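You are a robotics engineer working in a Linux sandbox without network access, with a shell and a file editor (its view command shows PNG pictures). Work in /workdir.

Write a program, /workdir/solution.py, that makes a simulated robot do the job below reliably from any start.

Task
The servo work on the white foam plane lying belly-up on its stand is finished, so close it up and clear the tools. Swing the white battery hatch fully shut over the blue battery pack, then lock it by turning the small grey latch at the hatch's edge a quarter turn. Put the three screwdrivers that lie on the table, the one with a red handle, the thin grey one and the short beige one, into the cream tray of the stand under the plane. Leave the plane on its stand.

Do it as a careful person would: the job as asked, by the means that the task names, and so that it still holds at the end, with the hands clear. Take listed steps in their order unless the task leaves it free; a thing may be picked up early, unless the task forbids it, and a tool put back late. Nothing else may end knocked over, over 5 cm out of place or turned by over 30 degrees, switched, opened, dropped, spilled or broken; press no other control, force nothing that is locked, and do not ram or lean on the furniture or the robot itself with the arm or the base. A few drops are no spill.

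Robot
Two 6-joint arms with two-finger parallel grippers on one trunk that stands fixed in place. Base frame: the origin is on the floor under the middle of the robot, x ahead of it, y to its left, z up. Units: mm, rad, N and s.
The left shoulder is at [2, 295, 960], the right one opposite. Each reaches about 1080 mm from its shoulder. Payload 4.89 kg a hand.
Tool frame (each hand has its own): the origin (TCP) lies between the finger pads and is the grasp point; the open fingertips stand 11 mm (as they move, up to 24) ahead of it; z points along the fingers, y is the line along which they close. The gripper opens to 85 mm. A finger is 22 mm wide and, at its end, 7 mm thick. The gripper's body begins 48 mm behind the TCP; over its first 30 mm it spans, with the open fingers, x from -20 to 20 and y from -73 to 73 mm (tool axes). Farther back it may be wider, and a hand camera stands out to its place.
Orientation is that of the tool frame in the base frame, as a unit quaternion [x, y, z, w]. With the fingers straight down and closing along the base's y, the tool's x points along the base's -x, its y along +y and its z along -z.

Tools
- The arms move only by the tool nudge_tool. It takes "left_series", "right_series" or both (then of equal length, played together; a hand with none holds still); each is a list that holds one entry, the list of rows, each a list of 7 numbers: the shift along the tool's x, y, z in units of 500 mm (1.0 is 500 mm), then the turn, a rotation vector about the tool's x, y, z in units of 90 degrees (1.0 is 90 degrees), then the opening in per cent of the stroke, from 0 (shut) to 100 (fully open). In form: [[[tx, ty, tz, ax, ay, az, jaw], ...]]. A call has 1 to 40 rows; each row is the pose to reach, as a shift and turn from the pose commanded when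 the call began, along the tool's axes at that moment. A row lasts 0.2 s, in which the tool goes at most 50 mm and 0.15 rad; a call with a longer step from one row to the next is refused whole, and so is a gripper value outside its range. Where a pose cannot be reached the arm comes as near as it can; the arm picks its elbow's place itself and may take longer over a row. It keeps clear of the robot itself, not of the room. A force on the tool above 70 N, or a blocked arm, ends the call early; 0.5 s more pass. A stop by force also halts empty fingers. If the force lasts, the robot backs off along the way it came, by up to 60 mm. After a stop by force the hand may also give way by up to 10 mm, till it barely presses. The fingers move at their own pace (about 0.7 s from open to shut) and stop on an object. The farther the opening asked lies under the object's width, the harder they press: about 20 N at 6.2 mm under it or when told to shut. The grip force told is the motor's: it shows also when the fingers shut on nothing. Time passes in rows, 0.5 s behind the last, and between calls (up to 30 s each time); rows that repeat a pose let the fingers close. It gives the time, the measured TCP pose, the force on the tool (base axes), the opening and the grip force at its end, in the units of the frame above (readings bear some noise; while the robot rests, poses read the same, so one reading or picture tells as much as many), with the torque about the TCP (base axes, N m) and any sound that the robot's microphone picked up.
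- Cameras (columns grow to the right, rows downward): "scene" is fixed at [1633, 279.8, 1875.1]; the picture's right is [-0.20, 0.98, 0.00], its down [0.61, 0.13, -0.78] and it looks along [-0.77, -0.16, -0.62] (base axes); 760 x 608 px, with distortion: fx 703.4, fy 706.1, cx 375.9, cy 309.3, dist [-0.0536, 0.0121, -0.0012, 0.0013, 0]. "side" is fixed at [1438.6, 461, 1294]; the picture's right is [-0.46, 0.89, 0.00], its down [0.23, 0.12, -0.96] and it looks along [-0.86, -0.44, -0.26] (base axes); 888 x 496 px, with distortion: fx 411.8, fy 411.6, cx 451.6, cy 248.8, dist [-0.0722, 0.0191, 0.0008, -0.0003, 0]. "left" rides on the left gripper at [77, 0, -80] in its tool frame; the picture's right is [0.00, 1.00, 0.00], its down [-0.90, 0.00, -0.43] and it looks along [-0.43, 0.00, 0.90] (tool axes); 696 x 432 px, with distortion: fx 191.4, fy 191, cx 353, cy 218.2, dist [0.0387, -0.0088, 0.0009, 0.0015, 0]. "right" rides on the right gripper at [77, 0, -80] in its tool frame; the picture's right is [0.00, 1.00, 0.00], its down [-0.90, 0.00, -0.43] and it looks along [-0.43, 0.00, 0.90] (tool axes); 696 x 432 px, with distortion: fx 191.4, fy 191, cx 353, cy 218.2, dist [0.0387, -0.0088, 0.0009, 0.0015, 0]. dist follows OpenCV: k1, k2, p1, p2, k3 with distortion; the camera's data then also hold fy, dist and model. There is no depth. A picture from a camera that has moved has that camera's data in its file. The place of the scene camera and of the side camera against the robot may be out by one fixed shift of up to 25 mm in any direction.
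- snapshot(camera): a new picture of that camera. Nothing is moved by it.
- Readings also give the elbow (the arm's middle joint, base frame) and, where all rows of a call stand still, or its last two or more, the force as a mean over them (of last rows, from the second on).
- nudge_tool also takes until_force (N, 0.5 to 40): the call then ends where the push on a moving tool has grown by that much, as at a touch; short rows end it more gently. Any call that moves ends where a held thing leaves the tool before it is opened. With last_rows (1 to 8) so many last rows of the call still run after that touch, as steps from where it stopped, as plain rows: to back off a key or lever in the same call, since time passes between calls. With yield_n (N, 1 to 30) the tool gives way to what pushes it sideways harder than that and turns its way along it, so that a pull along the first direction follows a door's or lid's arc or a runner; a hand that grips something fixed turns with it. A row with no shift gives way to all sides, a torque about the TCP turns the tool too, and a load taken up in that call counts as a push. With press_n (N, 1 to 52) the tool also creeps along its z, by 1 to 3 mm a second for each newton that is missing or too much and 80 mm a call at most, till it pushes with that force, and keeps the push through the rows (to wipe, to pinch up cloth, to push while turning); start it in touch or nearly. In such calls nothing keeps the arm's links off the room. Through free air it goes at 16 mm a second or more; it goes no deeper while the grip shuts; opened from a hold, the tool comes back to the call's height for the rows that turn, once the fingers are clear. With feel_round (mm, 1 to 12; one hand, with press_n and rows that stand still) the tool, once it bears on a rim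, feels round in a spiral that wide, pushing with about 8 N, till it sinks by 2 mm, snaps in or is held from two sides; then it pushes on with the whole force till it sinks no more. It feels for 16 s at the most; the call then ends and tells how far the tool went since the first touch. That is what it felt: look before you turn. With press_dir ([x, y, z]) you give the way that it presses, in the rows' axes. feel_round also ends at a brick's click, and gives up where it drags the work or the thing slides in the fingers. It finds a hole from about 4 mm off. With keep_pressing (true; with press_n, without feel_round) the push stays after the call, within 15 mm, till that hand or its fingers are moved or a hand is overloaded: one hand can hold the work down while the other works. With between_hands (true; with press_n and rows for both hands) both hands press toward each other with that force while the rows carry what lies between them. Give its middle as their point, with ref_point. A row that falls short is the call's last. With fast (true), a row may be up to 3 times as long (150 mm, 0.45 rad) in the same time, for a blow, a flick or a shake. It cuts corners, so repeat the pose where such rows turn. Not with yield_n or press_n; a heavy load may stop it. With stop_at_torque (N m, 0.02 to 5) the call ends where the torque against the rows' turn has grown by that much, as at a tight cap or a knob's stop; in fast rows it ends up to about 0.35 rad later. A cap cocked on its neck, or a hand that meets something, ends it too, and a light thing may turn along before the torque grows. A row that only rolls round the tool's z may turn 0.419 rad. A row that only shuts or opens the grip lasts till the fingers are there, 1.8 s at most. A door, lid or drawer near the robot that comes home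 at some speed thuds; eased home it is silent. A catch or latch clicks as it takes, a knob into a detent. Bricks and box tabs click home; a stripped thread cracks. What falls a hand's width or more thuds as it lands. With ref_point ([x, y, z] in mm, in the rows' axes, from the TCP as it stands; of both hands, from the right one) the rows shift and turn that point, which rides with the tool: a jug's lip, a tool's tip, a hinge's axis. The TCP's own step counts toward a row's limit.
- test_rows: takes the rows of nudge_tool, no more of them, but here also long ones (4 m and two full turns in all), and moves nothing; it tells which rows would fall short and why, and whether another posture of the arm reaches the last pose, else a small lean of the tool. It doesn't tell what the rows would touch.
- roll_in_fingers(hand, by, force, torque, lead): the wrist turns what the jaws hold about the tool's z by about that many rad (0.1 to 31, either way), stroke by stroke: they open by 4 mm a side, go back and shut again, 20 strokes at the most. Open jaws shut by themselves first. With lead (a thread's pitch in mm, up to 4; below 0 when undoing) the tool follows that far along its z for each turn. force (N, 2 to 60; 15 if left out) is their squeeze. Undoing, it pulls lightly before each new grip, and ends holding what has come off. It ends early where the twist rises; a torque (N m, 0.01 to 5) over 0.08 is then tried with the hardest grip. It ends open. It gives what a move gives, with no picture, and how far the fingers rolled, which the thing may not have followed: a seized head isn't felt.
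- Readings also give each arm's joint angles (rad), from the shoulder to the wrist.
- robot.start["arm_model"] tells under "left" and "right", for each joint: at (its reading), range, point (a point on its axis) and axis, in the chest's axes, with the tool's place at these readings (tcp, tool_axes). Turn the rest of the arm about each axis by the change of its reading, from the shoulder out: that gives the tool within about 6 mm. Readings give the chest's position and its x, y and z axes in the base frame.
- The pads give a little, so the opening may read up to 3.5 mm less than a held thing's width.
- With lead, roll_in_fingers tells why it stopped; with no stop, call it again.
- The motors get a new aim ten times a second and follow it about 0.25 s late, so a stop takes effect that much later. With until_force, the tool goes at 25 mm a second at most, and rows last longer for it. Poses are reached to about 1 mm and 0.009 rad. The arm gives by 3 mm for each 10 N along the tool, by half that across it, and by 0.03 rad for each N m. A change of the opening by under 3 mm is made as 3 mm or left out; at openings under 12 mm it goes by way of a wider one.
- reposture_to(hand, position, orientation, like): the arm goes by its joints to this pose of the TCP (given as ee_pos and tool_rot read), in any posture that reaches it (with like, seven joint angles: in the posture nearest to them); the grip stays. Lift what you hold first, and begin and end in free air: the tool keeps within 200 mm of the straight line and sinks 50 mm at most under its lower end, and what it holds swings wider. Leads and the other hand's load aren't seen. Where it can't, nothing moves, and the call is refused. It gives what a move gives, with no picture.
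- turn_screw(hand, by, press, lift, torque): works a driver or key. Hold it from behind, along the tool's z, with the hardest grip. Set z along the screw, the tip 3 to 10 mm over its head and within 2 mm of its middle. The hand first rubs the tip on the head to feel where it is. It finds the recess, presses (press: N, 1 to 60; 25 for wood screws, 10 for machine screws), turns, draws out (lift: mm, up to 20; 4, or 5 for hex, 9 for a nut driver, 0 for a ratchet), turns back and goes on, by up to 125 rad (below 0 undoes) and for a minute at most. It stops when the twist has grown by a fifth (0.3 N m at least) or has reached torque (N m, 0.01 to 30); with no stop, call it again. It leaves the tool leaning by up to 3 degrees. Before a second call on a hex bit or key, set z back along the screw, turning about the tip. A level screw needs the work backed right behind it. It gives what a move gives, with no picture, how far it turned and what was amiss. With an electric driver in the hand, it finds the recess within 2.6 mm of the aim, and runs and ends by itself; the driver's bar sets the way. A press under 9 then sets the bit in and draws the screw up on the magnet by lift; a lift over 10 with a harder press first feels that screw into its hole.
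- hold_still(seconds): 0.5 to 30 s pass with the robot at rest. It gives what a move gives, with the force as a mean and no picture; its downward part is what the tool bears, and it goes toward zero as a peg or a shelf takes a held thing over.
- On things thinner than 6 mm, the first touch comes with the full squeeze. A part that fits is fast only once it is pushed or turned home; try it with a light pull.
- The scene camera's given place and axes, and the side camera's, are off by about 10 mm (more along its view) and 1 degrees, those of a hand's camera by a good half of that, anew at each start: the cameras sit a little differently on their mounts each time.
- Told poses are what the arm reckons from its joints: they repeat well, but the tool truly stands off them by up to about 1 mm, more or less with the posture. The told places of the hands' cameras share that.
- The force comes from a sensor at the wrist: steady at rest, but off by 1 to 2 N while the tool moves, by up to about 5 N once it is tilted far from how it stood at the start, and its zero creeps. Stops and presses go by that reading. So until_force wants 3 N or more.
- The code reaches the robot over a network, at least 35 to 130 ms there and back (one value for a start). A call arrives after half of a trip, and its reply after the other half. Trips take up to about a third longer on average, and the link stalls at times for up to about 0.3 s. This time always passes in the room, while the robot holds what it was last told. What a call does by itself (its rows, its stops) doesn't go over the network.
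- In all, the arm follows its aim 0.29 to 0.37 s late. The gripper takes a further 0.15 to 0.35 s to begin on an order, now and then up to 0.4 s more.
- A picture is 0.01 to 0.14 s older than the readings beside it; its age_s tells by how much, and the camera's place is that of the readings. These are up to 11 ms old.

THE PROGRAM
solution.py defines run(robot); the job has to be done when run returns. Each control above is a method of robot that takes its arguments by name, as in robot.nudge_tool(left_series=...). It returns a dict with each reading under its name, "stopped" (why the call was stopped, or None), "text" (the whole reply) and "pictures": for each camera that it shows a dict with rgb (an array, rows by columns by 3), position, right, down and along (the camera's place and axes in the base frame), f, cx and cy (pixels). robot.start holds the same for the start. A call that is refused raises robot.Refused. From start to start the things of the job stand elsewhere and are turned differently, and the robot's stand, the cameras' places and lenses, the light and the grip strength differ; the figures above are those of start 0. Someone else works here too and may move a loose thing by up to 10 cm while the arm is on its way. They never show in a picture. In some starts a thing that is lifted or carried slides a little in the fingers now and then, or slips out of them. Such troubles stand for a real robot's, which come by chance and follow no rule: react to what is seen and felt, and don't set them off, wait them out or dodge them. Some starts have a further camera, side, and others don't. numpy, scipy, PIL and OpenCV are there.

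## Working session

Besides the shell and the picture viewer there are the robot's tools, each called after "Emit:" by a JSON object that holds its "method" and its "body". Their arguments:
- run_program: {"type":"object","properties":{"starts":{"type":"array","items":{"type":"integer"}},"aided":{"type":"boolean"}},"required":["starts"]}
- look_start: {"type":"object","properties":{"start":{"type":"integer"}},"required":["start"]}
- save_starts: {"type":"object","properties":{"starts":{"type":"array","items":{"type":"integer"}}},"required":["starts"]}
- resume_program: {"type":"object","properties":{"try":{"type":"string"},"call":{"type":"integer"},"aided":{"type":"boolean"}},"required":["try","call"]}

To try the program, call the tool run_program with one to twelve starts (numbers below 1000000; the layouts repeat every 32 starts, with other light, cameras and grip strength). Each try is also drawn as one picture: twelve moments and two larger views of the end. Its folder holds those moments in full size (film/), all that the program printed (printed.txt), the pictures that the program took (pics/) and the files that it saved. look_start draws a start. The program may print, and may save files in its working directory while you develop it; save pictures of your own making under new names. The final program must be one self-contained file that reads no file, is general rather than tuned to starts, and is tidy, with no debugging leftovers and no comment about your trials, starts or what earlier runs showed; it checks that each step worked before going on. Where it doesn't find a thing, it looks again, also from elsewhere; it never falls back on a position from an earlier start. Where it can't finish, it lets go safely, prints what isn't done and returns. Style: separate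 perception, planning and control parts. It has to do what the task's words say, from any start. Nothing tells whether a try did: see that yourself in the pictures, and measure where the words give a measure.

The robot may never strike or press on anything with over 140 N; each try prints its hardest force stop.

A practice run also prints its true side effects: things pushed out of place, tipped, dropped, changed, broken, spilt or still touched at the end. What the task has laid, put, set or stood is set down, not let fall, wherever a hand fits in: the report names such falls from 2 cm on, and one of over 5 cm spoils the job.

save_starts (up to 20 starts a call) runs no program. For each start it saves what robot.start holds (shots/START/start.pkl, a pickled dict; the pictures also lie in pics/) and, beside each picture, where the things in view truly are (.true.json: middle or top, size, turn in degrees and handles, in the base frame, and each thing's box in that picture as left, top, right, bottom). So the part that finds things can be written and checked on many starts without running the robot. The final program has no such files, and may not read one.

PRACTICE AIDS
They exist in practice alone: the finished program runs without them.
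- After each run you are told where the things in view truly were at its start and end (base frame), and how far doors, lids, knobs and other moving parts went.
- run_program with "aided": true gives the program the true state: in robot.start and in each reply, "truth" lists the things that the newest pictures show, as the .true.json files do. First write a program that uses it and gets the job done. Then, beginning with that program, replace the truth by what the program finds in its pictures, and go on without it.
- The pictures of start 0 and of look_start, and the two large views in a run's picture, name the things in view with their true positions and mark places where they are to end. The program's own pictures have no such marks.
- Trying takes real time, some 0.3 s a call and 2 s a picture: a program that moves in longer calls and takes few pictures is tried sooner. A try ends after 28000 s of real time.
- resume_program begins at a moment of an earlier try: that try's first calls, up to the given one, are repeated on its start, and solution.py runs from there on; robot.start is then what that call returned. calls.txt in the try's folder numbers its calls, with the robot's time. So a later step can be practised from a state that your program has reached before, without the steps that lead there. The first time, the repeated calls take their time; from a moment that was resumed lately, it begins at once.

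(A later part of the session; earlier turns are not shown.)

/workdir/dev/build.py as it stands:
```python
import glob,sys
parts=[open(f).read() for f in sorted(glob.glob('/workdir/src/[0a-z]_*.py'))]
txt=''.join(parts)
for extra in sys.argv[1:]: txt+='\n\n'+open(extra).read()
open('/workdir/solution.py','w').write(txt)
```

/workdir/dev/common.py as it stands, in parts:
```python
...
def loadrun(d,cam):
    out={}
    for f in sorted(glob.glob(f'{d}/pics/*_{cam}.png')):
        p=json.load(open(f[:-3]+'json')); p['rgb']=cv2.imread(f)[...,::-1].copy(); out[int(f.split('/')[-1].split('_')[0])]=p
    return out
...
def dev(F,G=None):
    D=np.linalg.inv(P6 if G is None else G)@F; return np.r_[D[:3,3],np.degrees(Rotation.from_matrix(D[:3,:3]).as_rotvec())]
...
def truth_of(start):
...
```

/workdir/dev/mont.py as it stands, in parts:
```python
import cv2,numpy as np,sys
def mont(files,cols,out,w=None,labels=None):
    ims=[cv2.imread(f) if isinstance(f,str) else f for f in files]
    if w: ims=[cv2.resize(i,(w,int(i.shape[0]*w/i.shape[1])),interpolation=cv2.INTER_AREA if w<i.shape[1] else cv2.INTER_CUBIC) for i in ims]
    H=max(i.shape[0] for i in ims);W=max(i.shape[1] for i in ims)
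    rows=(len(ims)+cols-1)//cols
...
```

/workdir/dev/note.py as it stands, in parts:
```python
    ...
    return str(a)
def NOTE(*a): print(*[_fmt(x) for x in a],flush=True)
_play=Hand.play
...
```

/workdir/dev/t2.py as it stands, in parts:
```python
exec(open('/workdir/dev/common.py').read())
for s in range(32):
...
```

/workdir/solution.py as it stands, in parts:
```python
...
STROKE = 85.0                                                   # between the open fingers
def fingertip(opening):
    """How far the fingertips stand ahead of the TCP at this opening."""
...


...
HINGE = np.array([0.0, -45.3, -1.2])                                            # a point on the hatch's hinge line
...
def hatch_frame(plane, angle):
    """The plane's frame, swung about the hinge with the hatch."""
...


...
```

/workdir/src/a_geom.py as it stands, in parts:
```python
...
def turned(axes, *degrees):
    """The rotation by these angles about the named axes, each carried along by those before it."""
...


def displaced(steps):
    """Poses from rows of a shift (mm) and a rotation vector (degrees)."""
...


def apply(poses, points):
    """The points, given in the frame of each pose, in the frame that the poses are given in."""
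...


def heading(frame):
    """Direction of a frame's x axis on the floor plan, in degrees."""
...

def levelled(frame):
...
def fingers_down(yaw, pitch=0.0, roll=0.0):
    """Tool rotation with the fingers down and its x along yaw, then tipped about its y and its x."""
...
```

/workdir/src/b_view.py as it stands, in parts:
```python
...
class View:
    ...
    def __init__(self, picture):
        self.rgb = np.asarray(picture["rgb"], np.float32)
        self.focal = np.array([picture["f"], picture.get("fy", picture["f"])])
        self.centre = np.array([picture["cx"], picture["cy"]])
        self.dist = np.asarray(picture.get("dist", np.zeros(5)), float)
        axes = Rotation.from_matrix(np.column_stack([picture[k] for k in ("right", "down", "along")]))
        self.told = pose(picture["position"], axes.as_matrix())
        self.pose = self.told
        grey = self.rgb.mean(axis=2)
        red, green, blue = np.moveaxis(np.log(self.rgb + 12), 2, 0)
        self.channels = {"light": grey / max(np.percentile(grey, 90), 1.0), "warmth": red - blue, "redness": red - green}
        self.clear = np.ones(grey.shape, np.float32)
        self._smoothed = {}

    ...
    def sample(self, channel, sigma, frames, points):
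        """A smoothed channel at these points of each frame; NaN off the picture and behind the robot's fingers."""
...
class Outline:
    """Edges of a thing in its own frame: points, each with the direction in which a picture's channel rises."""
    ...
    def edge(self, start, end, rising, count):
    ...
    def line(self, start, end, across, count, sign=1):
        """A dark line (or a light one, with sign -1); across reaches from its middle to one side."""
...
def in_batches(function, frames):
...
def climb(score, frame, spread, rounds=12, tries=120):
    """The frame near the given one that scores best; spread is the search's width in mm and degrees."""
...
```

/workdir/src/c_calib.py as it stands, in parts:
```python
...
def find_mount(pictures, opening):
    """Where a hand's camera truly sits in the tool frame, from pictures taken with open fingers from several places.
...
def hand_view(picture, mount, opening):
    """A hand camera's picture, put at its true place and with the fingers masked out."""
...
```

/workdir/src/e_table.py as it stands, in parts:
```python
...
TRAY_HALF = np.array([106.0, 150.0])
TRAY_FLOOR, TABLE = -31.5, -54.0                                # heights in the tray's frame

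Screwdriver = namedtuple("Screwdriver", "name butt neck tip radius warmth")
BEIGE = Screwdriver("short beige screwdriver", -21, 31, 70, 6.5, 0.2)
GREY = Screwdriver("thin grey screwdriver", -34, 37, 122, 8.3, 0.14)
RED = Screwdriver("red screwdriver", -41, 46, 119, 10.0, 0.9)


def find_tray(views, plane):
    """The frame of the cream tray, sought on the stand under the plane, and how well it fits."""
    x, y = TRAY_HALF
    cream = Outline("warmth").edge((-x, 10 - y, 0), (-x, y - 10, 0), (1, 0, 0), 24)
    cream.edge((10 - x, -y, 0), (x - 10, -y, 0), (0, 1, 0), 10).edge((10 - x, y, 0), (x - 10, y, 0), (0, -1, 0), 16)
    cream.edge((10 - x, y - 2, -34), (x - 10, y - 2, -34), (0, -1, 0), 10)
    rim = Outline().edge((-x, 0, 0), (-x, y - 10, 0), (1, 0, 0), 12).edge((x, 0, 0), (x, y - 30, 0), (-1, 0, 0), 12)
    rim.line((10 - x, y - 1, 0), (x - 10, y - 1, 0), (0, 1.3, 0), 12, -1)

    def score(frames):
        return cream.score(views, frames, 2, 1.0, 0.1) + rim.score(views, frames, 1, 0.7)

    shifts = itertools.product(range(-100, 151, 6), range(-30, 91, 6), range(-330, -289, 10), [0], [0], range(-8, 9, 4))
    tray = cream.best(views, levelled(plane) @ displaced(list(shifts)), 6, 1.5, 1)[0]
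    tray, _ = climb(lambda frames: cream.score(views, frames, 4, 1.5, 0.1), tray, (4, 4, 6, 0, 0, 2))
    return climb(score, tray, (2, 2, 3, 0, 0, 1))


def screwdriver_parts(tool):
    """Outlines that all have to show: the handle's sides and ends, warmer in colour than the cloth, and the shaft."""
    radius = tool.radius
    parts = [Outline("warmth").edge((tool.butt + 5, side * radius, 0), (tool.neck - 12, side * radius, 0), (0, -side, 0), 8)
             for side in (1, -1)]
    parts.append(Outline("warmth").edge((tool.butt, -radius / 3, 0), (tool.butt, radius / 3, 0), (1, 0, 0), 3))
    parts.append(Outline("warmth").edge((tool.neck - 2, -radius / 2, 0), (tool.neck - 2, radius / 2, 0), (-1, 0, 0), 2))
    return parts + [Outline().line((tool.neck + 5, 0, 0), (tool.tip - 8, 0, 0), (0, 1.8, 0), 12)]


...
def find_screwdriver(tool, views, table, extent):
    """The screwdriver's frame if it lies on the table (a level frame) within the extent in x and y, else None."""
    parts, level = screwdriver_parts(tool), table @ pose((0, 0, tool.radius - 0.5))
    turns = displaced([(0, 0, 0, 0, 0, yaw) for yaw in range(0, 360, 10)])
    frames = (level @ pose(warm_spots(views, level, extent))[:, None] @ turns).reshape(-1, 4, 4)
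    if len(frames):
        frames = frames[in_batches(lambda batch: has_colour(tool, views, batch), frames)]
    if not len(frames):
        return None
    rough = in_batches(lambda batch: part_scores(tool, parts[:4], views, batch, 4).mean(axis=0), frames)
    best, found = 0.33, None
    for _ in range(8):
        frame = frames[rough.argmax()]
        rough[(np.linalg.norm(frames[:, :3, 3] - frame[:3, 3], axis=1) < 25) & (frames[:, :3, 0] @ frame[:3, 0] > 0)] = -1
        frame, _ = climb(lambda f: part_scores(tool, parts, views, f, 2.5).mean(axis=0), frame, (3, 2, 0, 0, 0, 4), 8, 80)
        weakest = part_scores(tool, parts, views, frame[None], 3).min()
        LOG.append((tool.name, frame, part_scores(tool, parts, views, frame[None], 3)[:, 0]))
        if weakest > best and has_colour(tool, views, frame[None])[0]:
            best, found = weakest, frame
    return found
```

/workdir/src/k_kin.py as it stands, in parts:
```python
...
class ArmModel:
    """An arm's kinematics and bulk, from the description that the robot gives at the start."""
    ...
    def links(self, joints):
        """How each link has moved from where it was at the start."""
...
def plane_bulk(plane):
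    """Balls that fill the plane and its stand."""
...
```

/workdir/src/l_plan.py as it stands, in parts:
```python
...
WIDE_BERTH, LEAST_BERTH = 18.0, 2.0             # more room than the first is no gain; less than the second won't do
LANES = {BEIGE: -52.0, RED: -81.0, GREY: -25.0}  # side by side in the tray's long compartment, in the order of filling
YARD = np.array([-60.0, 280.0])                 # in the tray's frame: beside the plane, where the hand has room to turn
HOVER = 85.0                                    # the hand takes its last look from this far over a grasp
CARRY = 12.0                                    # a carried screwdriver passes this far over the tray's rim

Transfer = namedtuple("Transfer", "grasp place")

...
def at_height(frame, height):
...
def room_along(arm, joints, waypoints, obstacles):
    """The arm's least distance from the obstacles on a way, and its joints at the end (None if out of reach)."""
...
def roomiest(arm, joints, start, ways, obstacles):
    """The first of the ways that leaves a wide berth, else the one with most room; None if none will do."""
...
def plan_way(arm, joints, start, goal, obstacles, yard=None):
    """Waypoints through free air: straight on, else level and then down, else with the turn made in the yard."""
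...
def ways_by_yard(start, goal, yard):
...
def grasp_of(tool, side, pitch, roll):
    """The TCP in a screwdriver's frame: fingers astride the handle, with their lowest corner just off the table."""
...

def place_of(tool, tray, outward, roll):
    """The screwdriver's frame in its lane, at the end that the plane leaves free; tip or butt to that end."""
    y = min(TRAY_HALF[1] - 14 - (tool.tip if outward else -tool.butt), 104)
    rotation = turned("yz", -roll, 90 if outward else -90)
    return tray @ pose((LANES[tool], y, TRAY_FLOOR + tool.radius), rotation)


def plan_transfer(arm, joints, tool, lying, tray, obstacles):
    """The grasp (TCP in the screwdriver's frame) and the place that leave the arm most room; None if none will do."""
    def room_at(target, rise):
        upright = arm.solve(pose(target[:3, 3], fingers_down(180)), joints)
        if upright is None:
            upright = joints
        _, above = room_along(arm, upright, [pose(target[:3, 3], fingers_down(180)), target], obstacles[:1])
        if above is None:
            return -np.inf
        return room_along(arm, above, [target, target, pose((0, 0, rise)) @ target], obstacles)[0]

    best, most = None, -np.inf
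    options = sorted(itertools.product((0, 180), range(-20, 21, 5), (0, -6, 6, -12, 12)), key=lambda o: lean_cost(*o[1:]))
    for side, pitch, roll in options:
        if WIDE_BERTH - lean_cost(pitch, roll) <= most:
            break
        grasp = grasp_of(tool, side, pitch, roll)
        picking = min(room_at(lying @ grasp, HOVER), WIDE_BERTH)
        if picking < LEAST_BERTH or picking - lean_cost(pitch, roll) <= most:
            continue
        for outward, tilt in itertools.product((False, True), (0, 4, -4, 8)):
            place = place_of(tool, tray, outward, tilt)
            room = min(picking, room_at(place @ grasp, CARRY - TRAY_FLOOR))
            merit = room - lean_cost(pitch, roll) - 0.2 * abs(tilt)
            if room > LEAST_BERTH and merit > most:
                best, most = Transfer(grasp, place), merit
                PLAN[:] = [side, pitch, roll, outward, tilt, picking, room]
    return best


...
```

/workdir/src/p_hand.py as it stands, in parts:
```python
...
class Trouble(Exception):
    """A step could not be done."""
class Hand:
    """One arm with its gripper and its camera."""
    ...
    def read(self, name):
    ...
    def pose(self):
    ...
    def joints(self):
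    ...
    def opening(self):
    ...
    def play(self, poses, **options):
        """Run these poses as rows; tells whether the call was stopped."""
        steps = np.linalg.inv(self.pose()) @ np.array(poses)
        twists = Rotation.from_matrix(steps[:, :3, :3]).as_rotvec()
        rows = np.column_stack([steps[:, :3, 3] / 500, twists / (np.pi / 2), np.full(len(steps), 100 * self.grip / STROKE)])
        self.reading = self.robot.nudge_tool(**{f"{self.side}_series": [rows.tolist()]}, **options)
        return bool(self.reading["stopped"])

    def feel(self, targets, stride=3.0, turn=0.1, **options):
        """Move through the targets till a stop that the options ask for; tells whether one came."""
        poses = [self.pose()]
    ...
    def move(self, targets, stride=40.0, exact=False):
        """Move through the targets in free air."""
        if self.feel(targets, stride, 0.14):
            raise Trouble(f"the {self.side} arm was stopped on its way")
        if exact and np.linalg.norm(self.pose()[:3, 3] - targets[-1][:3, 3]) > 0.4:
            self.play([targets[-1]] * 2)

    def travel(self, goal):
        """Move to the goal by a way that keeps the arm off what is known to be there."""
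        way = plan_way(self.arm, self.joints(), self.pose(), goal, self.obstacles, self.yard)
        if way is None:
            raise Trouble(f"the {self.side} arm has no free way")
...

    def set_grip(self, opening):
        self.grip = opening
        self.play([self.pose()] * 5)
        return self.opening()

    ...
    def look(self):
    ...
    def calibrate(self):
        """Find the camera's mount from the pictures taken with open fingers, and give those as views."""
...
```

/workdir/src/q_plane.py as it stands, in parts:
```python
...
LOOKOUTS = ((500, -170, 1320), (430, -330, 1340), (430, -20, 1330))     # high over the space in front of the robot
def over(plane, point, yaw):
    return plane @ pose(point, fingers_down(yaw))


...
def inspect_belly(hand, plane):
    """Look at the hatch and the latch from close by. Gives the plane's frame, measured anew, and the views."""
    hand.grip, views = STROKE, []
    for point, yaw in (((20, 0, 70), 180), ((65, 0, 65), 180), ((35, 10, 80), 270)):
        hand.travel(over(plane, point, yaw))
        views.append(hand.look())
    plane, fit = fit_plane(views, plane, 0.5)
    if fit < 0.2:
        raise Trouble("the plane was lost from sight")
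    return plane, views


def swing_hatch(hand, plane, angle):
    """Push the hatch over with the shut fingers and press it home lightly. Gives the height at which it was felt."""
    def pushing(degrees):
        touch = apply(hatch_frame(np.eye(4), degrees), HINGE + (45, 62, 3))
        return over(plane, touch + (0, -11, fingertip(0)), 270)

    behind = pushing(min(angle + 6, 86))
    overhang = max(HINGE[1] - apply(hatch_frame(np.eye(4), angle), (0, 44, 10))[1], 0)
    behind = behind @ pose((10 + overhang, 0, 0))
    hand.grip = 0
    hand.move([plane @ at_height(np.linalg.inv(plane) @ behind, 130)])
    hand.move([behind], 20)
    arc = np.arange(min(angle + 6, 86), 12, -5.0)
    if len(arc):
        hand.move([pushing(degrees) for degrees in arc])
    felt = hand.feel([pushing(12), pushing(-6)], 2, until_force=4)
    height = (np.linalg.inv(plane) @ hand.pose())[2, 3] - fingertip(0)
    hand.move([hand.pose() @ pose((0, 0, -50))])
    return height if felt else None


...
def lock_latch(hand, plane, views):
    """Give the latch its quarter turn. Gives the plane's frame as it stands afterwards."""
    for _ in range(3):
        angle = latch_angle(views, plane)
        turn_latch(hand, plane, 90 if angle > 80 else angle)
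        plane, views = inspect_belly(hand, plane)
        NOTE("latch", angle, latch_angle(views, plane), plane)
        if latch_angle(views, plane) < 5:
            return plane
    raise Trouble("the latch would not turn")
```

View /workdir/out/a.png

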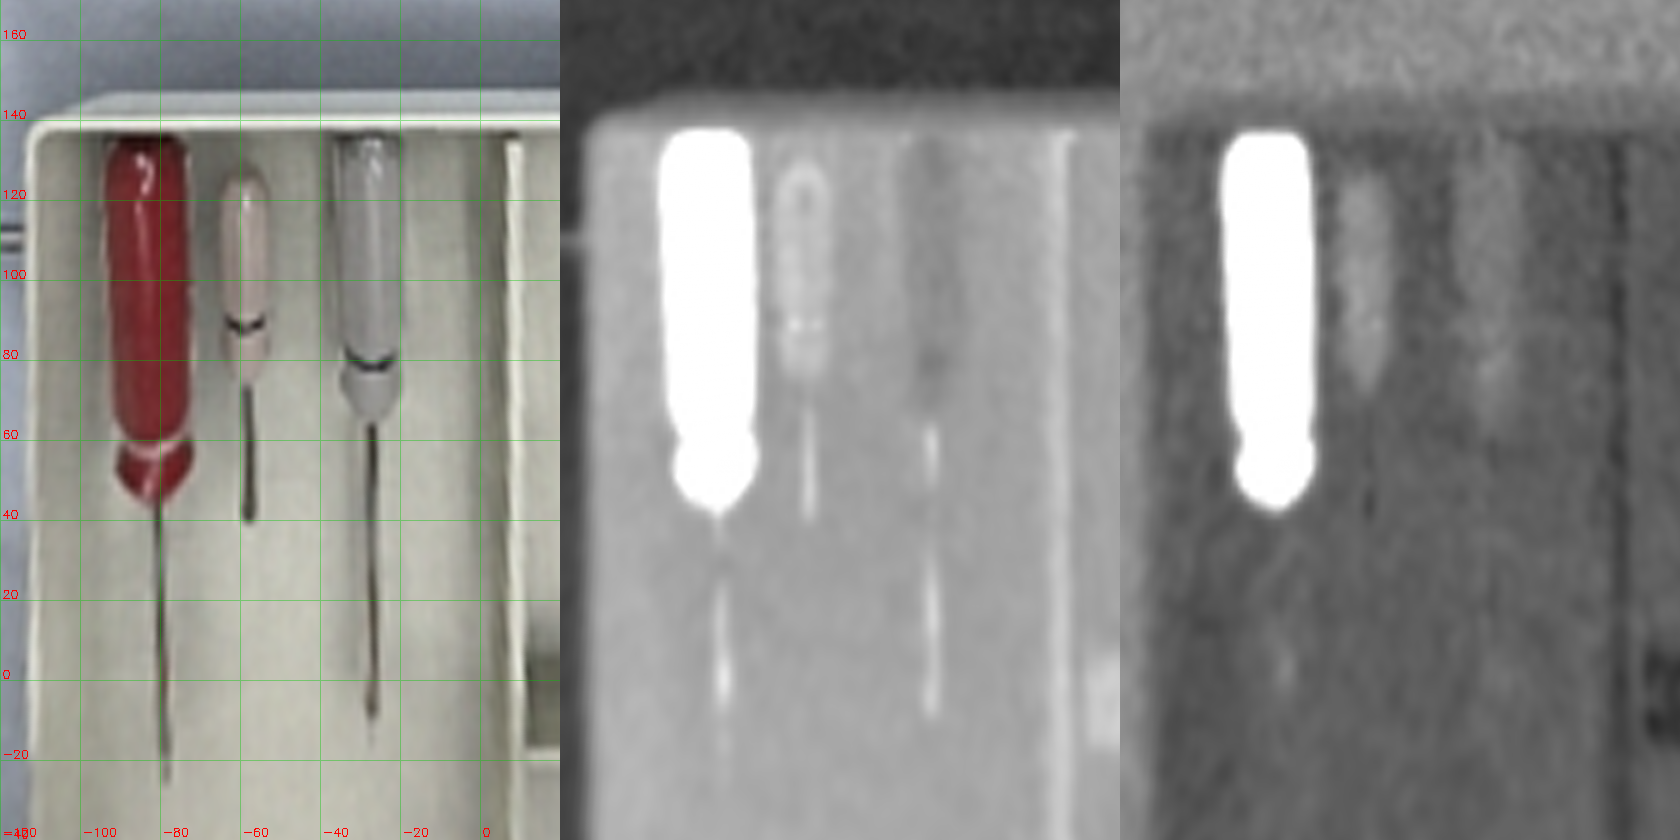

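View /workdir/out/b.png

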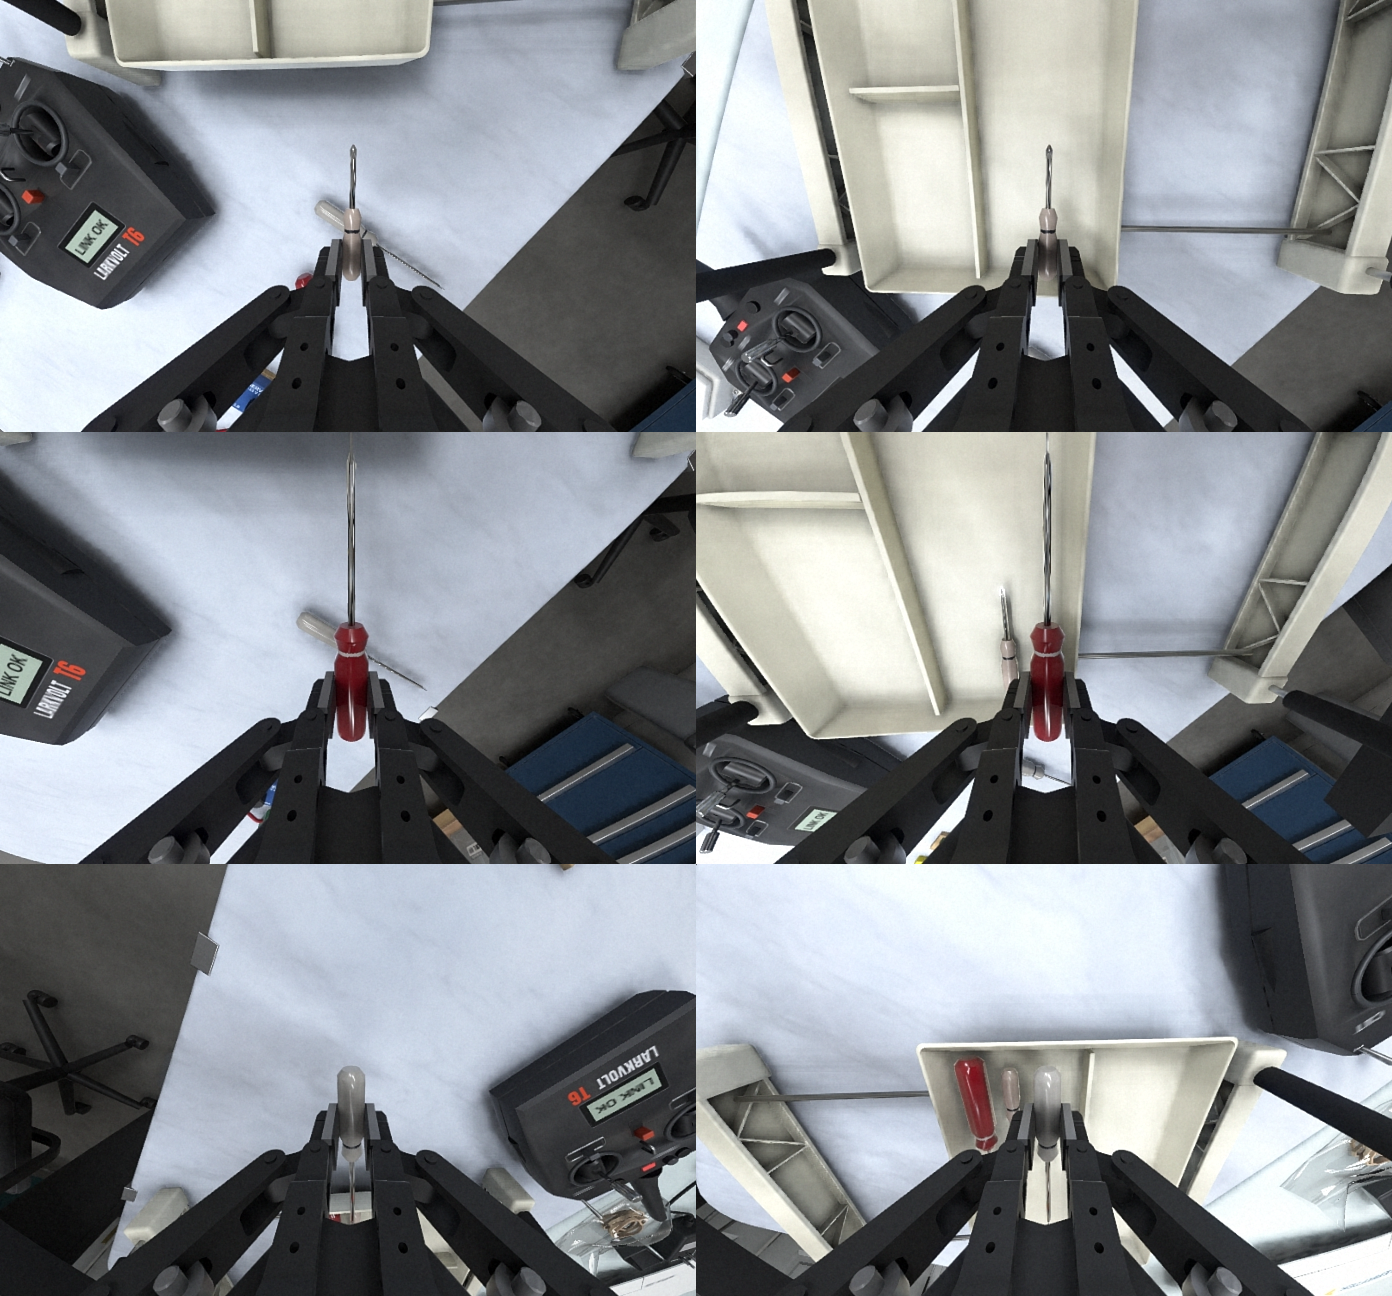

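```bash
cd /workdir && sed -i 's/TRAY_FLOOR, TABLE = -31.5, -54.0  /TRAY_FLOOR, TABLE = -25.0, -54.0  /' src/e_table.py && cat > dev/t.py <<'E'
from common import *
for s in (6,3):
    st=pickle.load(open(f'shots/{s}/start.pkl','rb')); arm=ArmModel(st,'left'); tr=truth_of(s); obs=plane_bulk(tr['plane']); tray=tr['tray']
    j0=np.array(st['left_joint angles'])[arm.moving]
    def room_at(target,rise):
        up=pose(target[:3,3],fingers_down(180))
        _,j=room_along(arm,j0,[arm.links(j0)[-1]@arm.tool,up,target],obs[:1])
        if j is None: return -99
        return room_along(arm,j,[target,target,pose((0,0,rise))@target],obs)[0]
    for tool,x,ys in ((BEIGE,-49,(104,85,66,50)),(RED,-74.5,(95,80)),(GREY,-24.5,(102,85))):
      for y in ys:
        for yaw in (90,270):
            out=[]
            for lean in (0,5,10,15,20):
                best=max((room_at(tray@pose((x,y,TRAY_FLOOR+tool.radius),turned('yz',-t,90))@grasp_of(tool,yaw-90,lean*(1 if yaw==270 else -1)*sg,0),45),t,sg) for t in (0,4,-4,8) for sg in (1,-1))
                out.append('%5.1f(%2d,%2d)'%best)
            print(s,tool.name[:6],y,yaw,*out)
E
python3 dev/t.py
```

```text
6 short  104 90  17.7( 0, 1)  29.0( 0, 1)  41.0( 0, 1)  41.9( 0, 1)  42.4( 0, 1)
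6 short  104 270  11.7( 4, 1)  12.1( 4, 1)  15.8( 4, 1)  22.2( 4, 1)  30.8( 4, 1)
6 short  85 90   1.2( 8, 1)  10.7( 4, 1)  22.7( 4, 1)  33.8( 0, 1)  40.4( 0, 1)
6 short  85 270   2.5( 8, 1)   1.7( 8, 1)   2.5( 8, 1)   7.0( 8, 1)  14.3( 8, 1)
6 short  66 90 -15.4( 8, 1)  -6.2( 8, 1)   5.2( 8, 1)  16.0( 4, 1)  27.1( 4, 1)
6 short  66 270  -7.3( 8, 1)  -6.8( 8, 1)  -7.5( 8, 1)  -6.6( 8, 1)  -1.6( 8, 1)
6 short  50 90 -26.5( 8, 1) -20.2( 8, 1)  -9.9( 8, 1)   1.8( 8, 1)  12.1( 4, 1)
6 short  50 270 -15.4( 8, 1) -13.7( 8, 1) -13.3( 8, 1) -14.0( 8, 1) -12.6( 8, 1)
6 red sc 95 90  10.5( 0, 1)  20.5(-4, 1)  32.1(-4, 1)  38.5(-4, 1)  44.4(-4, 1)
6 red sc 95 270   8.5( 0, 1)   7.6( 0,-1)   9.6( 0, 1)  14.8( 0, 1)  22.3( 0, 1)
6 red sc 80 90  -3.1( 4, 1)   6.5( 0, 1)  17.5( 0, 1)  28.8(-4, 1)  39.4(-4, 1)
6 red sc 80 270   0.9( 4, 1)   0.2( 4, 1)  -0.2( 4, 1)   2.7( 0, 1)   9.0( 0, 1)
6 thin g 102 90  15.6( 8, 1)  26.7( 8, 1)  35.3( 4, 1)  38.1( 8, 1)  40.9( 8, 1)
6 thin g 102 270   9.8( 8, 1)   9.8( 8, 1)  13.1( 8, 1)  19.3( 8, 1)  27.7( 8, 1)
6 thin g 85 90  -0.5( 8, 1)  10.1( 8, 1)  21.9( 8, 1)  33.2( 8, 1)  39.0( 8, 1)
6 thin g 85 270   0.8( 8, 1)  -0.2( 8, 1)   0.5( 8, 1)   4.9( 8, 1)  12.1( 8, 1)
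3 short  104 90  17.7( 0, 1)  24.2( 4, 1)  25.3( 4, 1)  24.0( 4, 1)  23.6( 8, 1)
3 short  104 270  11.7( 4, 1)  12.1( 4, 1)  15.8( 4, 1)  22.2( 4, 1)  23.7( 8, 1)
3 short  85 90   1.2( 8, 1)  10.7( 4, 1)  22.7( 4, 1)  24.0( 4, 1)  21.9( 4, 1)
3 short  85 270   2.5( 8, 1)   1.7( 8, 1)   2.5( 8, 1)   7.0( 8, 1)  14.3( 8, 1)
3 short  66 90 -15.4( 8, 1)  -6.2( 8, 1)   5.2( 8, 1)  16.0( 4, 1)  21.9( 4, 1)
3 short  66 270  -7.3( 8, 1)  -6.8( 8, 1)  -7.5( 8, 1)  -6.6( 8, 1)  -1.6( 8, 1)
3 short  50 90 -26.5( 8, 1) -20.2( 8, 1)  -9.9( 8, 1)   1.8( 8, 1)  12.1( 4, 1)
3 short  50 270 -15.4( 8, 1) -13.7( 8, 1) -13.3( 8, 1) -14.0( 8, 1) -12.6( 8, 1)
3 red sc 95 90  10.5( 0, 1)  20.5(-4, 1)  25.8(-4, 1)  24.5(-4, 1)  26.6( 0, 1)
3 red sc 95 270   8.5( 0, 1)   7.6( 0,-1)   9.6( 0, 1)  14.8( 0, 1)  22.3( 0, 1)
3 red sc 80 90  -3.1( 4, 1)   6.5( 0, 1)  17.4(-4, 1)  24.5(-4, 1)  22.8(-4, 1)
3 red sc 80 270   0.9( 4, 1)   0.2( 4, 1)  -0.2( 4, 1)   2.7( 0, 1)   9.0( 0, 1)
3 thin g 102 90  15.6( 8, 1)  21.2( 8, 1)  20.1( 8, 1)  18.6( 8, 1)  16.9( 8, 1)
3 thin g 102 270   9.8( 8, 1)   9.8( 8, 1)  13.1( 8, 1)  18.6( 8, 1)  16.8( 8, 1)
3 thin g 85 90  -0.5( 8, 1)  10.1( 8, 1)  20.1( 8, 1)  18.5( 8, 1)  16.5( 8, 1)
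3 thin g 85 270   0.8( 8, 1)  -0.2( 8, 1)   0.5( 8, 1)   4.9( 8, 1)  12.1( 8, 1)
```

```bash
cd /workdir && python3 - <<'E'
import re
p='src/e_table.py'; s=open(p).read()
a=s.index('def find_tray'); b=s.index('def screwdriver_parts')
s=s[:a]+'''def find_tray(views, guess, leeway):
    """The cream tray's frame, sought within the leeway (x, y, z) round the guess, and how well it fits."""
    x, y = TRAY_HALF
    cream = Outline("warmth").edge((-x, 10 - y, 0), (-x, y - 10, 0), (1, 0, 0), 24)
    cream.edge((10 - x, -y, 0), (x - 10, -y, 0), (0, 1, 0), 10).edge((10 - x, y, 0), (x - 10, y, 0), (0, -1, 0), 16)
    cream.edge((10 - x, y - 2, -34), (x - 10, y - 2, -34), (0, -1, 0), 10)
    rim = Outline().edge((-x, 0, 0), (-x, y - 10, 0), (1, 0, 0), 12).edge((x, 0, 0), (x, y - 30, 0), (-1, 0, 0), 12)
    rim.line((10 - x, y - 1, 0), (x - 10, y - 1, 0), (0, 1.3, 0), 12, -1)

    def score(frames):
        return cream.score(views, frames, 2, 1.0, 0.1) + rim.score(views, frames, 1, 0.7)

    spans = [range(-far, far + 1, step) for far, step in zip(leeway, (6, 6, 10))]
    tray = cream.best(views, guess @ displaced(list(itertools.product(*spans, [0], [0], range(-8, 9, 4)))), 6, 1.5, 1)[0]
    spread = np.array([2, 2, min(leeway[2], 3), 0, 0, 1])
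    tray, _ = climb(lambda frames: cream.score(views, frames, 4, 1.5, 0.1), tray, 2 * spread)
    return climb(score, tray, spread)


'''+s[b:]
s=s.replace('''Screwdriver = namedtuple("Screwdriver", "name butt neck tip radius warmth")
BEIGE = Screwdriver("short beige screwdriver", -21, 31, 70, 6.5, 0.2)
GREY = Screwdriver("thin grey screwdriver", -34, 37, 122, 8.3, 0.14)
RED = Screwdriver("red screwdriver", -41, 46, 119, 10.0, 0.9)
''','''# Its handle's colour is told by how much warmer it is than the cloth, and how much warmer and pinker than the tray.
Screwdriver = namedtuple("Screwdriver", "name butt neck tip radius warmth tint")
BEIGE = Screwdriver("short beige screwdriver", -21, 31, 70, 6.5, 0.2, (0.05, 0.05))
GREY = Screwdriver("thin grey screwdriver", -34, 37, 122, 8.3, 0.14, (-0.04, 0.05))
RED = Screwdriver("red screwdriver", -41, 46, 119, 10.0, 0.9, (0.8, 0.9))
''')
s=s.replace('''def screwdriver_parts(tool):''','''def shaft_outline(tool):
    return Outline().line((tool.neck + 5, 0, 0), (tool.tip - 8, 0, 0), (0, 1.8, 0), 12)


def screwdriver_parts(tool):''').replace('''parts + [Outline().line((tool.neck + 5, 0, 0), (tool.tip - 8, 0, 0), (0, 1.8, 0), 12)]''','parts + [shaft_outline(tool)]')
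s+='''

def shows_in_tray(tool, view, tray):
    """Whether the screwdriver lies within the tray: a dark shaft, with a handle of the right tint behind it."""
    def tints(frames, points):
        return np.stack([view.sample(channel, 1.5, frames, points) for channel in ("warmth", "pinkness")], axis=-1)

    def likeness(frames, points):
        misses = np.linalg.norm(tints(frames, points) - cream - tool.tint, axis=-1) / np.linalg.norm(tool.tint)
        return np.nan_to_num(np.exp(-misses ** 2 / 0.7)).mean(axis=1)

    def score(frames):
        ends = apply(np.linalg.inv(tray) @ frames, [(tool.butt + 5, 0, 0), (tool.tip - 5, 0, 0)])
        within = (np.abs(ends[..., :2]) < TRAY_HALF).all(axis=(1, 2))
        return within * np.minimum(likeness(frames, handle), shaft.score([view], frames, 2, 0.7, 0.15))

    shaft, handle = shaft_outline(tool), [(x, 0, 0) for x in np.linspace(tool.butt + 8, tool.neck - 8, 8)]
    places = tray @ pose(list(itertools.product(range(-98, 99, 2), range(-140, 141, 5), [TRAY_FLOOR + tool.radius])))
    cream = np.nanmedian(tints(places, handle[:1]), axis=(0, 1))
    places = places[np.argsort(-likeness(places, [(-3, 0, 0), (3, 0, 0), (0, -3, 0), (0, 3, 0)]))[:200]]
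    frames = (places[:, None] @ displaced([(0, 0, 0, 0, 0, yaw) for yaw in range(0, 360, 3)])).reshape(-1, 4, 4)
    frame, fit = climb(score, frames[in_batches(score, frames).argmax()], (3, 1, 0, 0, 0, 1), 6, 80)
    NOTE("in tray", tool, np.linalg.inv(tray) @ frame, fit, likeness(frame[None], handle), shaft.score([view], frame[None], 2, 0.7, 0.15))
    return fit > 0.45
'''
open(p,'w').write(s)
p='src/b_view.py'; s=open(p).read()
s=s.replace('''        self.channels = {"light": grey / max(np.percentile(grey, 90), 1.0), "warmth": red - blue, "redness": red - green}
''','''        self.channels = {"light": grey / max(np.percentile(grey, 90), 1.0), "warmth": red - blue,
                         "pinkness": red + blue - 2 * green}
''')
open(p,'w').write(s)
s=open('dev/common.py').read()
if 'def NOTE' not in s:
    s+='''
def _f(a):
    if isinstance(a,np.ndarray) and a.shape==(4,4): return '[%.1f %.1f %.1f yaw %.1f]'%(*a[:3,3],heading(a))
    if isinstance(a,Screwdriver): return a.name
    if isinstance(a,(float,np.floating)): return '%.2f'%a
    return str(a)
def NOTE(*a): print(*[_f(x) for x in a])
'''
    open('dev/common.py','w').write(s)
E
cat > dev/t.py <<'E'
from common import *
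R=loadrun('runs/007_start3','left')
mount,fit=find_mount([R[k] for k in (49,52,54,56)],85)
T=truth_of(3)['tray']; pl=truth_of(3)['plane']
t=time.time();tr,fit=find_tray([hand_view(R[k],mount,85) for k in (49,52,54,56)],levelled(pl)@pose((25,30,-310)),(126,60,20)); print(dev(tr,T),fit,time.time()-t)
for k,o in ((70,14),(75,14),(98,22),(102,22),(123,18),(127,18),(84,85),(111,85),(135,85)):
    t=time.time(); tr,fit=find_tray([hand_view(R[k],mount,o)],T,(108,108,0)); print(k,dev(tr,T),round(fit,2),round(time.time()-t,1))
for k in (56,84,111,135):
    for tool in (BEIGE,RED,GREY):
        t=time.time(); shows_in_tray(tool,hand_view(R[k],mount,85),T)
    print(time.time()-t)
E
python3 dev/t.py
```

```text
[-1.53 -0.15 -1.83  0.    0.    0.12] 0.660430908203125 1.008695125579834
70 [-1.58  0.56  0.    0.    0.   -0.07] 0.64 0.1
75 [-2.   -1.    0.    0.    0.   -0.13] 0.59 0.1
98 [ 16.2  117.69   0.     0.     0.    -6.92] 0.09 0.1
102 [-0.49 -3.27  0.    0.    0.    1.34] 0.49 0.1
123 [ 91.13 107.04   0.     0.     0.    -5.93] 0.06 0.1
127 [18.06  0.21  0.    0.    0.    0.21] 0.71 0.1
84 [-0.94  0.76  0.    0.    0.    0.19] 0.69 0.1
111 [-2.68  1.15  0.    0.    0.    0.25] 0.74 0.1
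135 [-2.63  1.26  0.    0.    0.    0.57] 0.74 0.1
in tray short beige screwdriver [1.4 -28.2 -18.5 yaw 85.8] 0.41 [0.41] [0.47]
in tray red screwdriver [3.7 -2.6 -15.0 yaw 89.4] 0.25 [0.25] [0.71]
in tray thin grey screwdriver [-74.4 135.0 -16.7 yaw -2.1] 0.38 [0.39] [0.38]
0.11272311210632324
in tray short beige screwdriver [-57.8 100.2 -18.5 yaw -85.8] 0.95 [0.95] [0.95]
in tray red screwdriver [-54.3 105.0 -15.0 yaw -90.3] 0.27 [0.27] [0.28]
in tray thin grey screwdriver [56.8 140.8 -16.7 yaw -173.1] 0.38 [0.38] [0.38]
0.11153292655944824
in tray short beige screwdriver [-51.1 101.6 -18.5 yaw -94.0] 0.89 [0.89] [0.9]
in tray red screwdriver [-82.6 94.8 -15.0 yaw -88.0] 0.88 [0.93] [0.88]
in tray thin grey screwdriver [76.0 139.2 -16.7 yaw -177.0] 0.39 [0.4] [0.39]
0.10976600646972656
in tray short beige screwdriver [-64.2 100.8 -18.5 yaw -82.9] 0.89 [0.89] [0.89]
in tray red screwdriver [-82.0 96.7 -15.0 yaw -88.4] 0.89 [0.93] [0.89]
in tray thin grey screwdriver [-28.3 104.5 -16.7 yaw -89.2] 0.88 [0.97] [0.88]
0.10634517669677734
```

```bash
cd /workdir && python3 - <<'E'
p='src/e_table.py'; s=open(p).read(); s=s.replace('return fit > 0.45','return fit > 0.58'); open(p,'w').write(s)

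p='src/l_plan.py'; s=open(p).read()
s=s.replace('''LANES = {BEIGE: -52.0, RED: -81.0, GREY: -25.0}  # side by side in the tray's long compartment, in the order of filling''',
'''LANES = {BEIGE: -49.0, RED: -74.5, GREY: -24.5}  # side by side in the tray's long compartment, in the order of filling''')
s=s.replace('''CARRY = 12.0                                    # a carried screwdriver passes this far over the tray's rim''',
'''CARRY = 16.0                                    # a carried screwdriver passes this far over the tray's rim''')
a=s.index('def place_of'); b=s.index('def plan_transfer')
s=s[:a]+'''def place_of(tool, tray, roll):
    """The screwdriver's frame in its lane, with its butt at the end of the tray that the plane leaves free."""
    y = min(TRAY_HALF[1] - 14 + tool.butt, 104)
    return tray @ pose((LANES[tool], y, TRAY_FLOOR + tool.radius), turned("yz", -roll, -90))


'''+s[b:]
s=s.replace('''        for outward, tilt in itertools.product((False, True), (0, 4, -4, 8)):
            place = place_of(tool, tray, outward, tilt)
''','''        for tilt in (0, 4, -4, 8):
            place = place_of(tool, tray, tilt)
''').replace('[side, pitch, roll, outward, tilt, picking, room]','[side, pitch, roll, tilt, picking, room]')
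open(p,'w').write(s)

p='src/p_hand.py'; s=open(p).read()
s=s.replace('''        self.reading = self.robot.nudge_tool(**{f"{self.side}_series": [rows.tolist()]}, **options)
''','''        try:
            self.reading = self.robot.nudge_tool(**{f"{self.side}_series": [rows.tolist()]}, **options)
        except self.robot.Refused as refusal:
            raise Trouble(f"the {self.side} arm refused a move ({refusal})") from refusal
''')
s=s.replace('''    def set_grip(self, opening):''','''    def rise(self, height, stride=15.0):
        self.move([pose((0, 0, height)) @ self.pose()], stride)

    def set_grip(self, opening):''')
open(p,'w').write(s)

p='src/q_plane.py'; s=open(p).read()
s=s.replace('''    behind = pushing(min(angle + 6, 86))
    overhang = max(HINGE[1] - apply(hatch_frame(np.eye(4), angle), (0, 44, 10))[1], 0)
    behind = behind @ pose((10 + overhang, 0, 0))
''','''    overhang = max(HINGE[1] - apply(hatch_frame(np.eye(4), angle), (0, 44, 10))[1], 0)
    behind = pushing(86) @ pose((10 + overhang, 0, 0))
''').replace('''    arc = np.arange(min(angle + 6, 86), 12, -5.0)
    if len(arc):
        hand.move([pushing(degrees) for degrees in arc])
''','''    hand.move([pushing(degrees) for degrees in range(86, 12, -5)])
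''')
s+='''

def withdraw(hand):
    """Open the fingers a little, in case they hold the latch, and take the hand up and away from the plane."""
    hand.set_grip(max(hand.opening(), 22))
    hand.rise(max(LOOKOUTS[1][2] - hand.pose()[2, 3], 0), 30)
    hand.travel(pose(LOOKOUTS[1], fingers_down(180)))
'''
open(p,'w').write(s)
E
cat > src/r_tools.py <<'E'


# ======================================================================== control: clearing the screwdrivers away
# Places to look from: a point and the hand's yaw, in the tray's frame.

SURVEY = (((-40, 300, 250), 90), ((-60, 330, 170), 180), ((-60, 300, 150), 135), ((-50, 250, 140), 90))
FARTHER = (((60, 420, 200), 180), ((60, 420, 200), 90), ((-60, 480, 200), 135), ((-120, 300, 120), 180))
INTO_TRAY = (((-50, 200, 110), 90), ((-30, 170, 70), 90))
WHOLE_TABLE = ((-350, 450), (-50, 700))


class Bench:
    """The left hand's work at the tray, with what it knows of the tray and the table."""

    def __init__(self, hand, plane):
        self.hand, self.views = hand, []
        hand.obstacles = plane_bulk(plane)
        self.tray = under = levelled(plane) @ pose((26, 30, -310))
        for places in (SURVEY, FARTHER):
            self.look_from(places, pose((60, 0, 0)))
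            self.views = hand.calibrate()
            tray, fit = find_tray(self.views, under, (126, 60, 20))
            if fit > 0.3:
                break
        else:
            raise Trouble("the tray was not found")
        self.tray = tray
        hand.yard = apply(tray, (*YARD, 0))[:2]
        NOTE("tray", tray, fit, hand.mount)

    def table(self):
        return self.tray @ pose((0, 0, TABLE))

    def look_from(self, places, shift=np.eye(4)):
        """Views from those of the places that the hand can get to."""
        self.hand.grip, views = STROKE, []
        for point, yaw in places:
            way = self.hand.way_to(self.tray @ shift @ pose(point, fingers_down(yaw)))
            if way is not None:
                self.hand.move(way)
                views.append(self.hand.look())
        return views

    def search(self, tool):
        """Where the screwdriver lies on the table: by the last views, else by new ones from more and more places."""
        lying = find_screwdriver(tool, self.views, self.table(), WHOLE_TABLE)
        for places in (SURVEY[::-1], FARTHER):
            if lying is None:
                self.views = self.look_from(places)
                lying = find_screwdriver(tool, self.views, self.table(), WHOLE_TABLE)
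        return lying

    def in_tray(self, tool):
        """Look whether the screwdriver lies in the tray, and whether that is still where it was."""
        for place in INTO_TRAY:
            for view in self.look_from([place]):
                tray, fit = find_tray([view], self.tray, (108, 108, 0))
                NOTE("tray again", np.linalg.inv(self.tray) @ tray, fit)
                if fit > 0.5 and np.linalg.norm(tray[:3, 3] - self.tray[:3, 3]) > 5:
                    self.tray = tray
                if shows_in_tray(tool, view, self.tray):
                    return True
        return False

    def approach(self, tool, lying):
        """Get over the screwdriver, following it if it has been moved. Gives the plan for it, or None if it is gone."""
        hand = self.hand
        hand.grip = STROKE
        for _ in range(4):
            transfer = plan_transfer(hand.arm, hand.joints(), tool, lying, self.tray, hand.obstacles)
            NOTE("plan", tool, lying, PLAN)
            if transfer is None:
                raise Trouble("the arm has no room to take it")
            hand.travel(pose((0, 0, HOVER)) @ lying @ transfer.grasp)
            x, y, _ = apply(np.linalg.inv(self.tray), lying[:3, 3])
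            seen = find_screwdriver(tool, [hand.look()], self.table(), ((x - 160, x + 160), (y - 160, y + 160)))
            NOTE("seen", tool, seen)
            if seen is None:
                return None
            if np.linalg.norm(apply(seen, (60, 0, 0)) - apply(lying, (60, 0, 0))) < 10 and seen[:3, 0] @ lying[:3, 0] > 0.98:
                return transfer._replace(lying=seen)
            lying = seen
        return None

    def holds(self, tool):
        return self.hand.grip == 0 and 2 * tool.radius - 5 < self.hand.opening() < 2 * tool.radius + 5

    def take(self, tool, transfer):
        """Go down astride the handle till the fingertips feel the table, and grip; tells whether it is held."""
        hand, aim = self.hand, transfer.lying @ transfer.grasp
        hand.grip = 2 * tool.radius + 16
        hand.move([aim @ pose((0, 0, -35))], 15, exact=True)
        felt = hand.feel([aim @ pose((0, 0, 12))], 2.5, until_force=4)
        depth = (np.linalg.inv(aim) @ hand.pose())[2, 3] - 3
        NOTE("touch", felt, np.linalg.inv(aim) @ hand.pose(), hand.reading)
        if not felt or depth < -5.5:
            return False
        self.tray = pose((0, 0, depth * aim[2, 2])) @ self.tray
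        hand.move([aim @ pose((0, 0, depth))])
        hand.set_grip(0)
        NOTE("grip", np.linalg.inv(aim) @ hand.pose(), hand.reading)
        return self.holds(tool)

    def carry(self, tool, transfer, place):
        """Carry the screwdriver low, by way of the yard, to over the place; tells whether it is still held."""
        hand = self.hand
        height = apply(transfer.place @ transfer.grasp, (0, 0, 0))[2] + CARRY - TRAY_FLOOR
        start, goal = at_height(hand.pose(), height), at_height(place @ transfer.grasp, height)
        way = roomiest(hand.arm, hand.joints(), hand.pose(),
                       [[start, *way] for way in ways_by_yard(start, goal, (*hand.yard, height))], hand.obstacles)
        if way is None:
            raise Trouble("the arm has no free way with it")
        for leg, stride in ((way[:1], 12), (way[1:-1], 30), (way[-1:], 20)):
            stopped = hand.feel(leg, stride, 0.14)
            NOTE("leg", hand.look(), np.linalg.inv(self.tray) @ hand.pose(), hand.reading)
            if not self.holds(tool):
                return False
            if stopped:
                raise Trouble("the arm was stopped while carrying it")
        hand.settle(goal)
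        return self.holds(tool)

    def lower(self, transfer, place):
        """Lower the screwdriver till it meets something; tells whether that is what it is to lie on."""
        hand, aim = self.hand, place @ transfer.grasp
        felt = hand.feel([pose((0, 0, -10)) @ aim], 2, until_force=3.5)
        NOTE("laid", felt, np.linalg.inv(aim) @ hand.pose(), hand.pose()[2, 3] - aim[2, 3], hand.reading)
        return felt and hand.pose()[2, 3] - aim[2, 3] < 10

    def let_go(self):
        """Open the fingers just enough, draw them up and take the hand to the yard."""
        hand = self.hand
        if hand.grip == 0 and hand.opening() > 2:
            hand.set_grip(hand.opening() + 5)
        hand.rise(max(self.tray[2, 3] + CARRY + 8 + fingertip(0) - hand.pose()[2, 3], 10), 12)
        hand.travel(pose((*hand.yard, hand.pose()[2, 3] + 25), hand.pose()[:3, :3]))

    def transfer(self, tool, transfer):
        """Take the screwdriver to the tray; if it does not go in, lay it back. Tells whether it has left the table."""
        if not self.take(tool, transfer):
            return False
        for place in (transfer.place, transfer.lying):
            if not self.carry(tool, transfer, place) or self.lower(transfer, place) or not self.holds(tool):
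                break
        return True

    def stow(self, tool):
        """Put the screwdriver into the tray, taking it anew if it has been moved or has slipped from the fingers."""
        for _ in range(8):
            lying = self.search(tool)
            if lying is None:
                if self.in_tray(tool):
                    return
                raise Trouble("it was not found")
            transfer = self.approach(tool, lying)
            if transfer is not None:
                lifted = self.transfer(tool, transfer)
                self.let_go()
                if lifted and self.in_tray(tool):
                    return
            self.views = []
        raise Trouble("it could not be held")

    def back_out(self):
        """After trouble: set down what the fingers hold, where they are, and take the hand up."""
        hand = self.hand
        if hand.grip == 0 and hand.opening() > 2:
            hand.feel([at_height(hand.pose(), self.table()[2, 3])], 2, until_force=3.5)
        self.let_go()


# ======================================================================== the job

def attempt(undone, what, step, *arguments):
    """Run a step and give its result; if it fails, note what is not done and give None."""
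    try:
        return step(*arguments)
    except Trouble as trouble:
        undone.append(f"{what}: {trouble}")
        return None


def close_up(hand, undone):
    """Shut and lock the hatch. Gives the plane's frame, or None if the plane was not found."""
    located = attempt(undone, "shutting and locking the hatch", locate_plane, hand)
    if located is None:
        return None
    shut = attempt(undone, "shutting and locking the hatch", shut_hatch, hand, *located)
    locked = shut and attempt(undone, "locking the hatch", lock_latch, hand, *shut)
    attempt(undone, "taking the right hand away", withdraw, hand)
    return (locked or shut or located)[0]


def clear_tools(hand, plane, undone):
    bench = attempt(undone, "putting the screwdrivers into the tray", Bench, hand, plane)
    if bench is None:
        return
    for tool in LANES:
        count = len(undone)
        attempt(undone, f"putting the {tool.name} into the tray", bench.stow, tool)
        if len(undone) > count:
            attempt(undone, "letting go", bench.back_out)
    attempt(undone, "taking the left hand away", bench.look_from, SURVEY[:1])


def run(robot):
    undone = []
    plane = close_up(Hand(robot, "right"), undone)
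    if plane is None:
        undone.append("putting the screwdrivers into the tray: the stand was not found")
    else:
        clear_tools(Hand(robot, "left"), plane, undone)
    for line in undone:
        print("Not done:", line)
    if not undone:
        print("The hatch is shut and locked, and the three screwdrivers lie in the tray.")
E
python3 - <<'E'
p='/workdir/src/p_hand.py'; s=open(p).read()
s=s.replace('''        if exact and np.linalg.norm(self.pose()[:3, 3] - targets[-1][:3, 3]) > 0.4:
            self.play([targets[-1]] * 2)

    def travel(self, goal):
        """Move to the goal by a way that keeps the arm off what is known to be there."""
        way = plan_way(self.arm, self.joints(), self.pose(), goal, self.obstacles, self.yard)
''','''        if exact:
            self.settle(targets[-1])

    def settle(self, target):
        """Take out the little by which a move has missed its target."""
        if np.linalg.norm(self.pose()[:3, 3] - target[:3, 3]) > 0.4:
            self.play([target] * 2)

    def way_to(self, goal):
        """A way to the goal that keeps the arm off what is known to be there, or None."""
        return plan_way(self.arm, self.joints(), self.pose(), goal, self.obstacles, self.yard)

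    def travel(self, goal):
        way = self.way_to(goal)
''')
open(p,'w').write(s)
p='/workdir/src/l_plan.py'; s=open(p).read()
s=s.replace('namedtuple("Transfer", "grasp place")','namedtuple("Transfer", "lying grasp place")').replace('Transfer(grasp, place)','Transfer(lying, grasp, place)')
open(p,'w').write(s)
p='/workdir/src/e_table.py'; s=open(p).read()
s=s.replace('''    parts, level = screwdriver_parts(tool), table @ pose((0, 0, tool.radius - 0.5))
''','''    if not views:
        return None
    parts, level = screwdriver_parts(tool), table @ pose((0, 0, tool.radius - 0.5))
''')
open(p,'w').write(s)
p='/workdir/src/q_plane.py'; s=open(p).read()
s=s.replace('''Gives the plane's frame as it stands afterwards."""''','''Gives the plane's frame and the close views that show it locked."""''').replace('''            return plane
    raise Trouble("the latch''','''            return plane, views
    raise Trouble("the latch''')
open(p,'w').write(s)
E
python3 dev/build.py dev/note.py && python3 -c "import solution" && python3 -m pyflakes solution.py 2>&1 | head
```

```text
python3.13: No module named pyflakes
```

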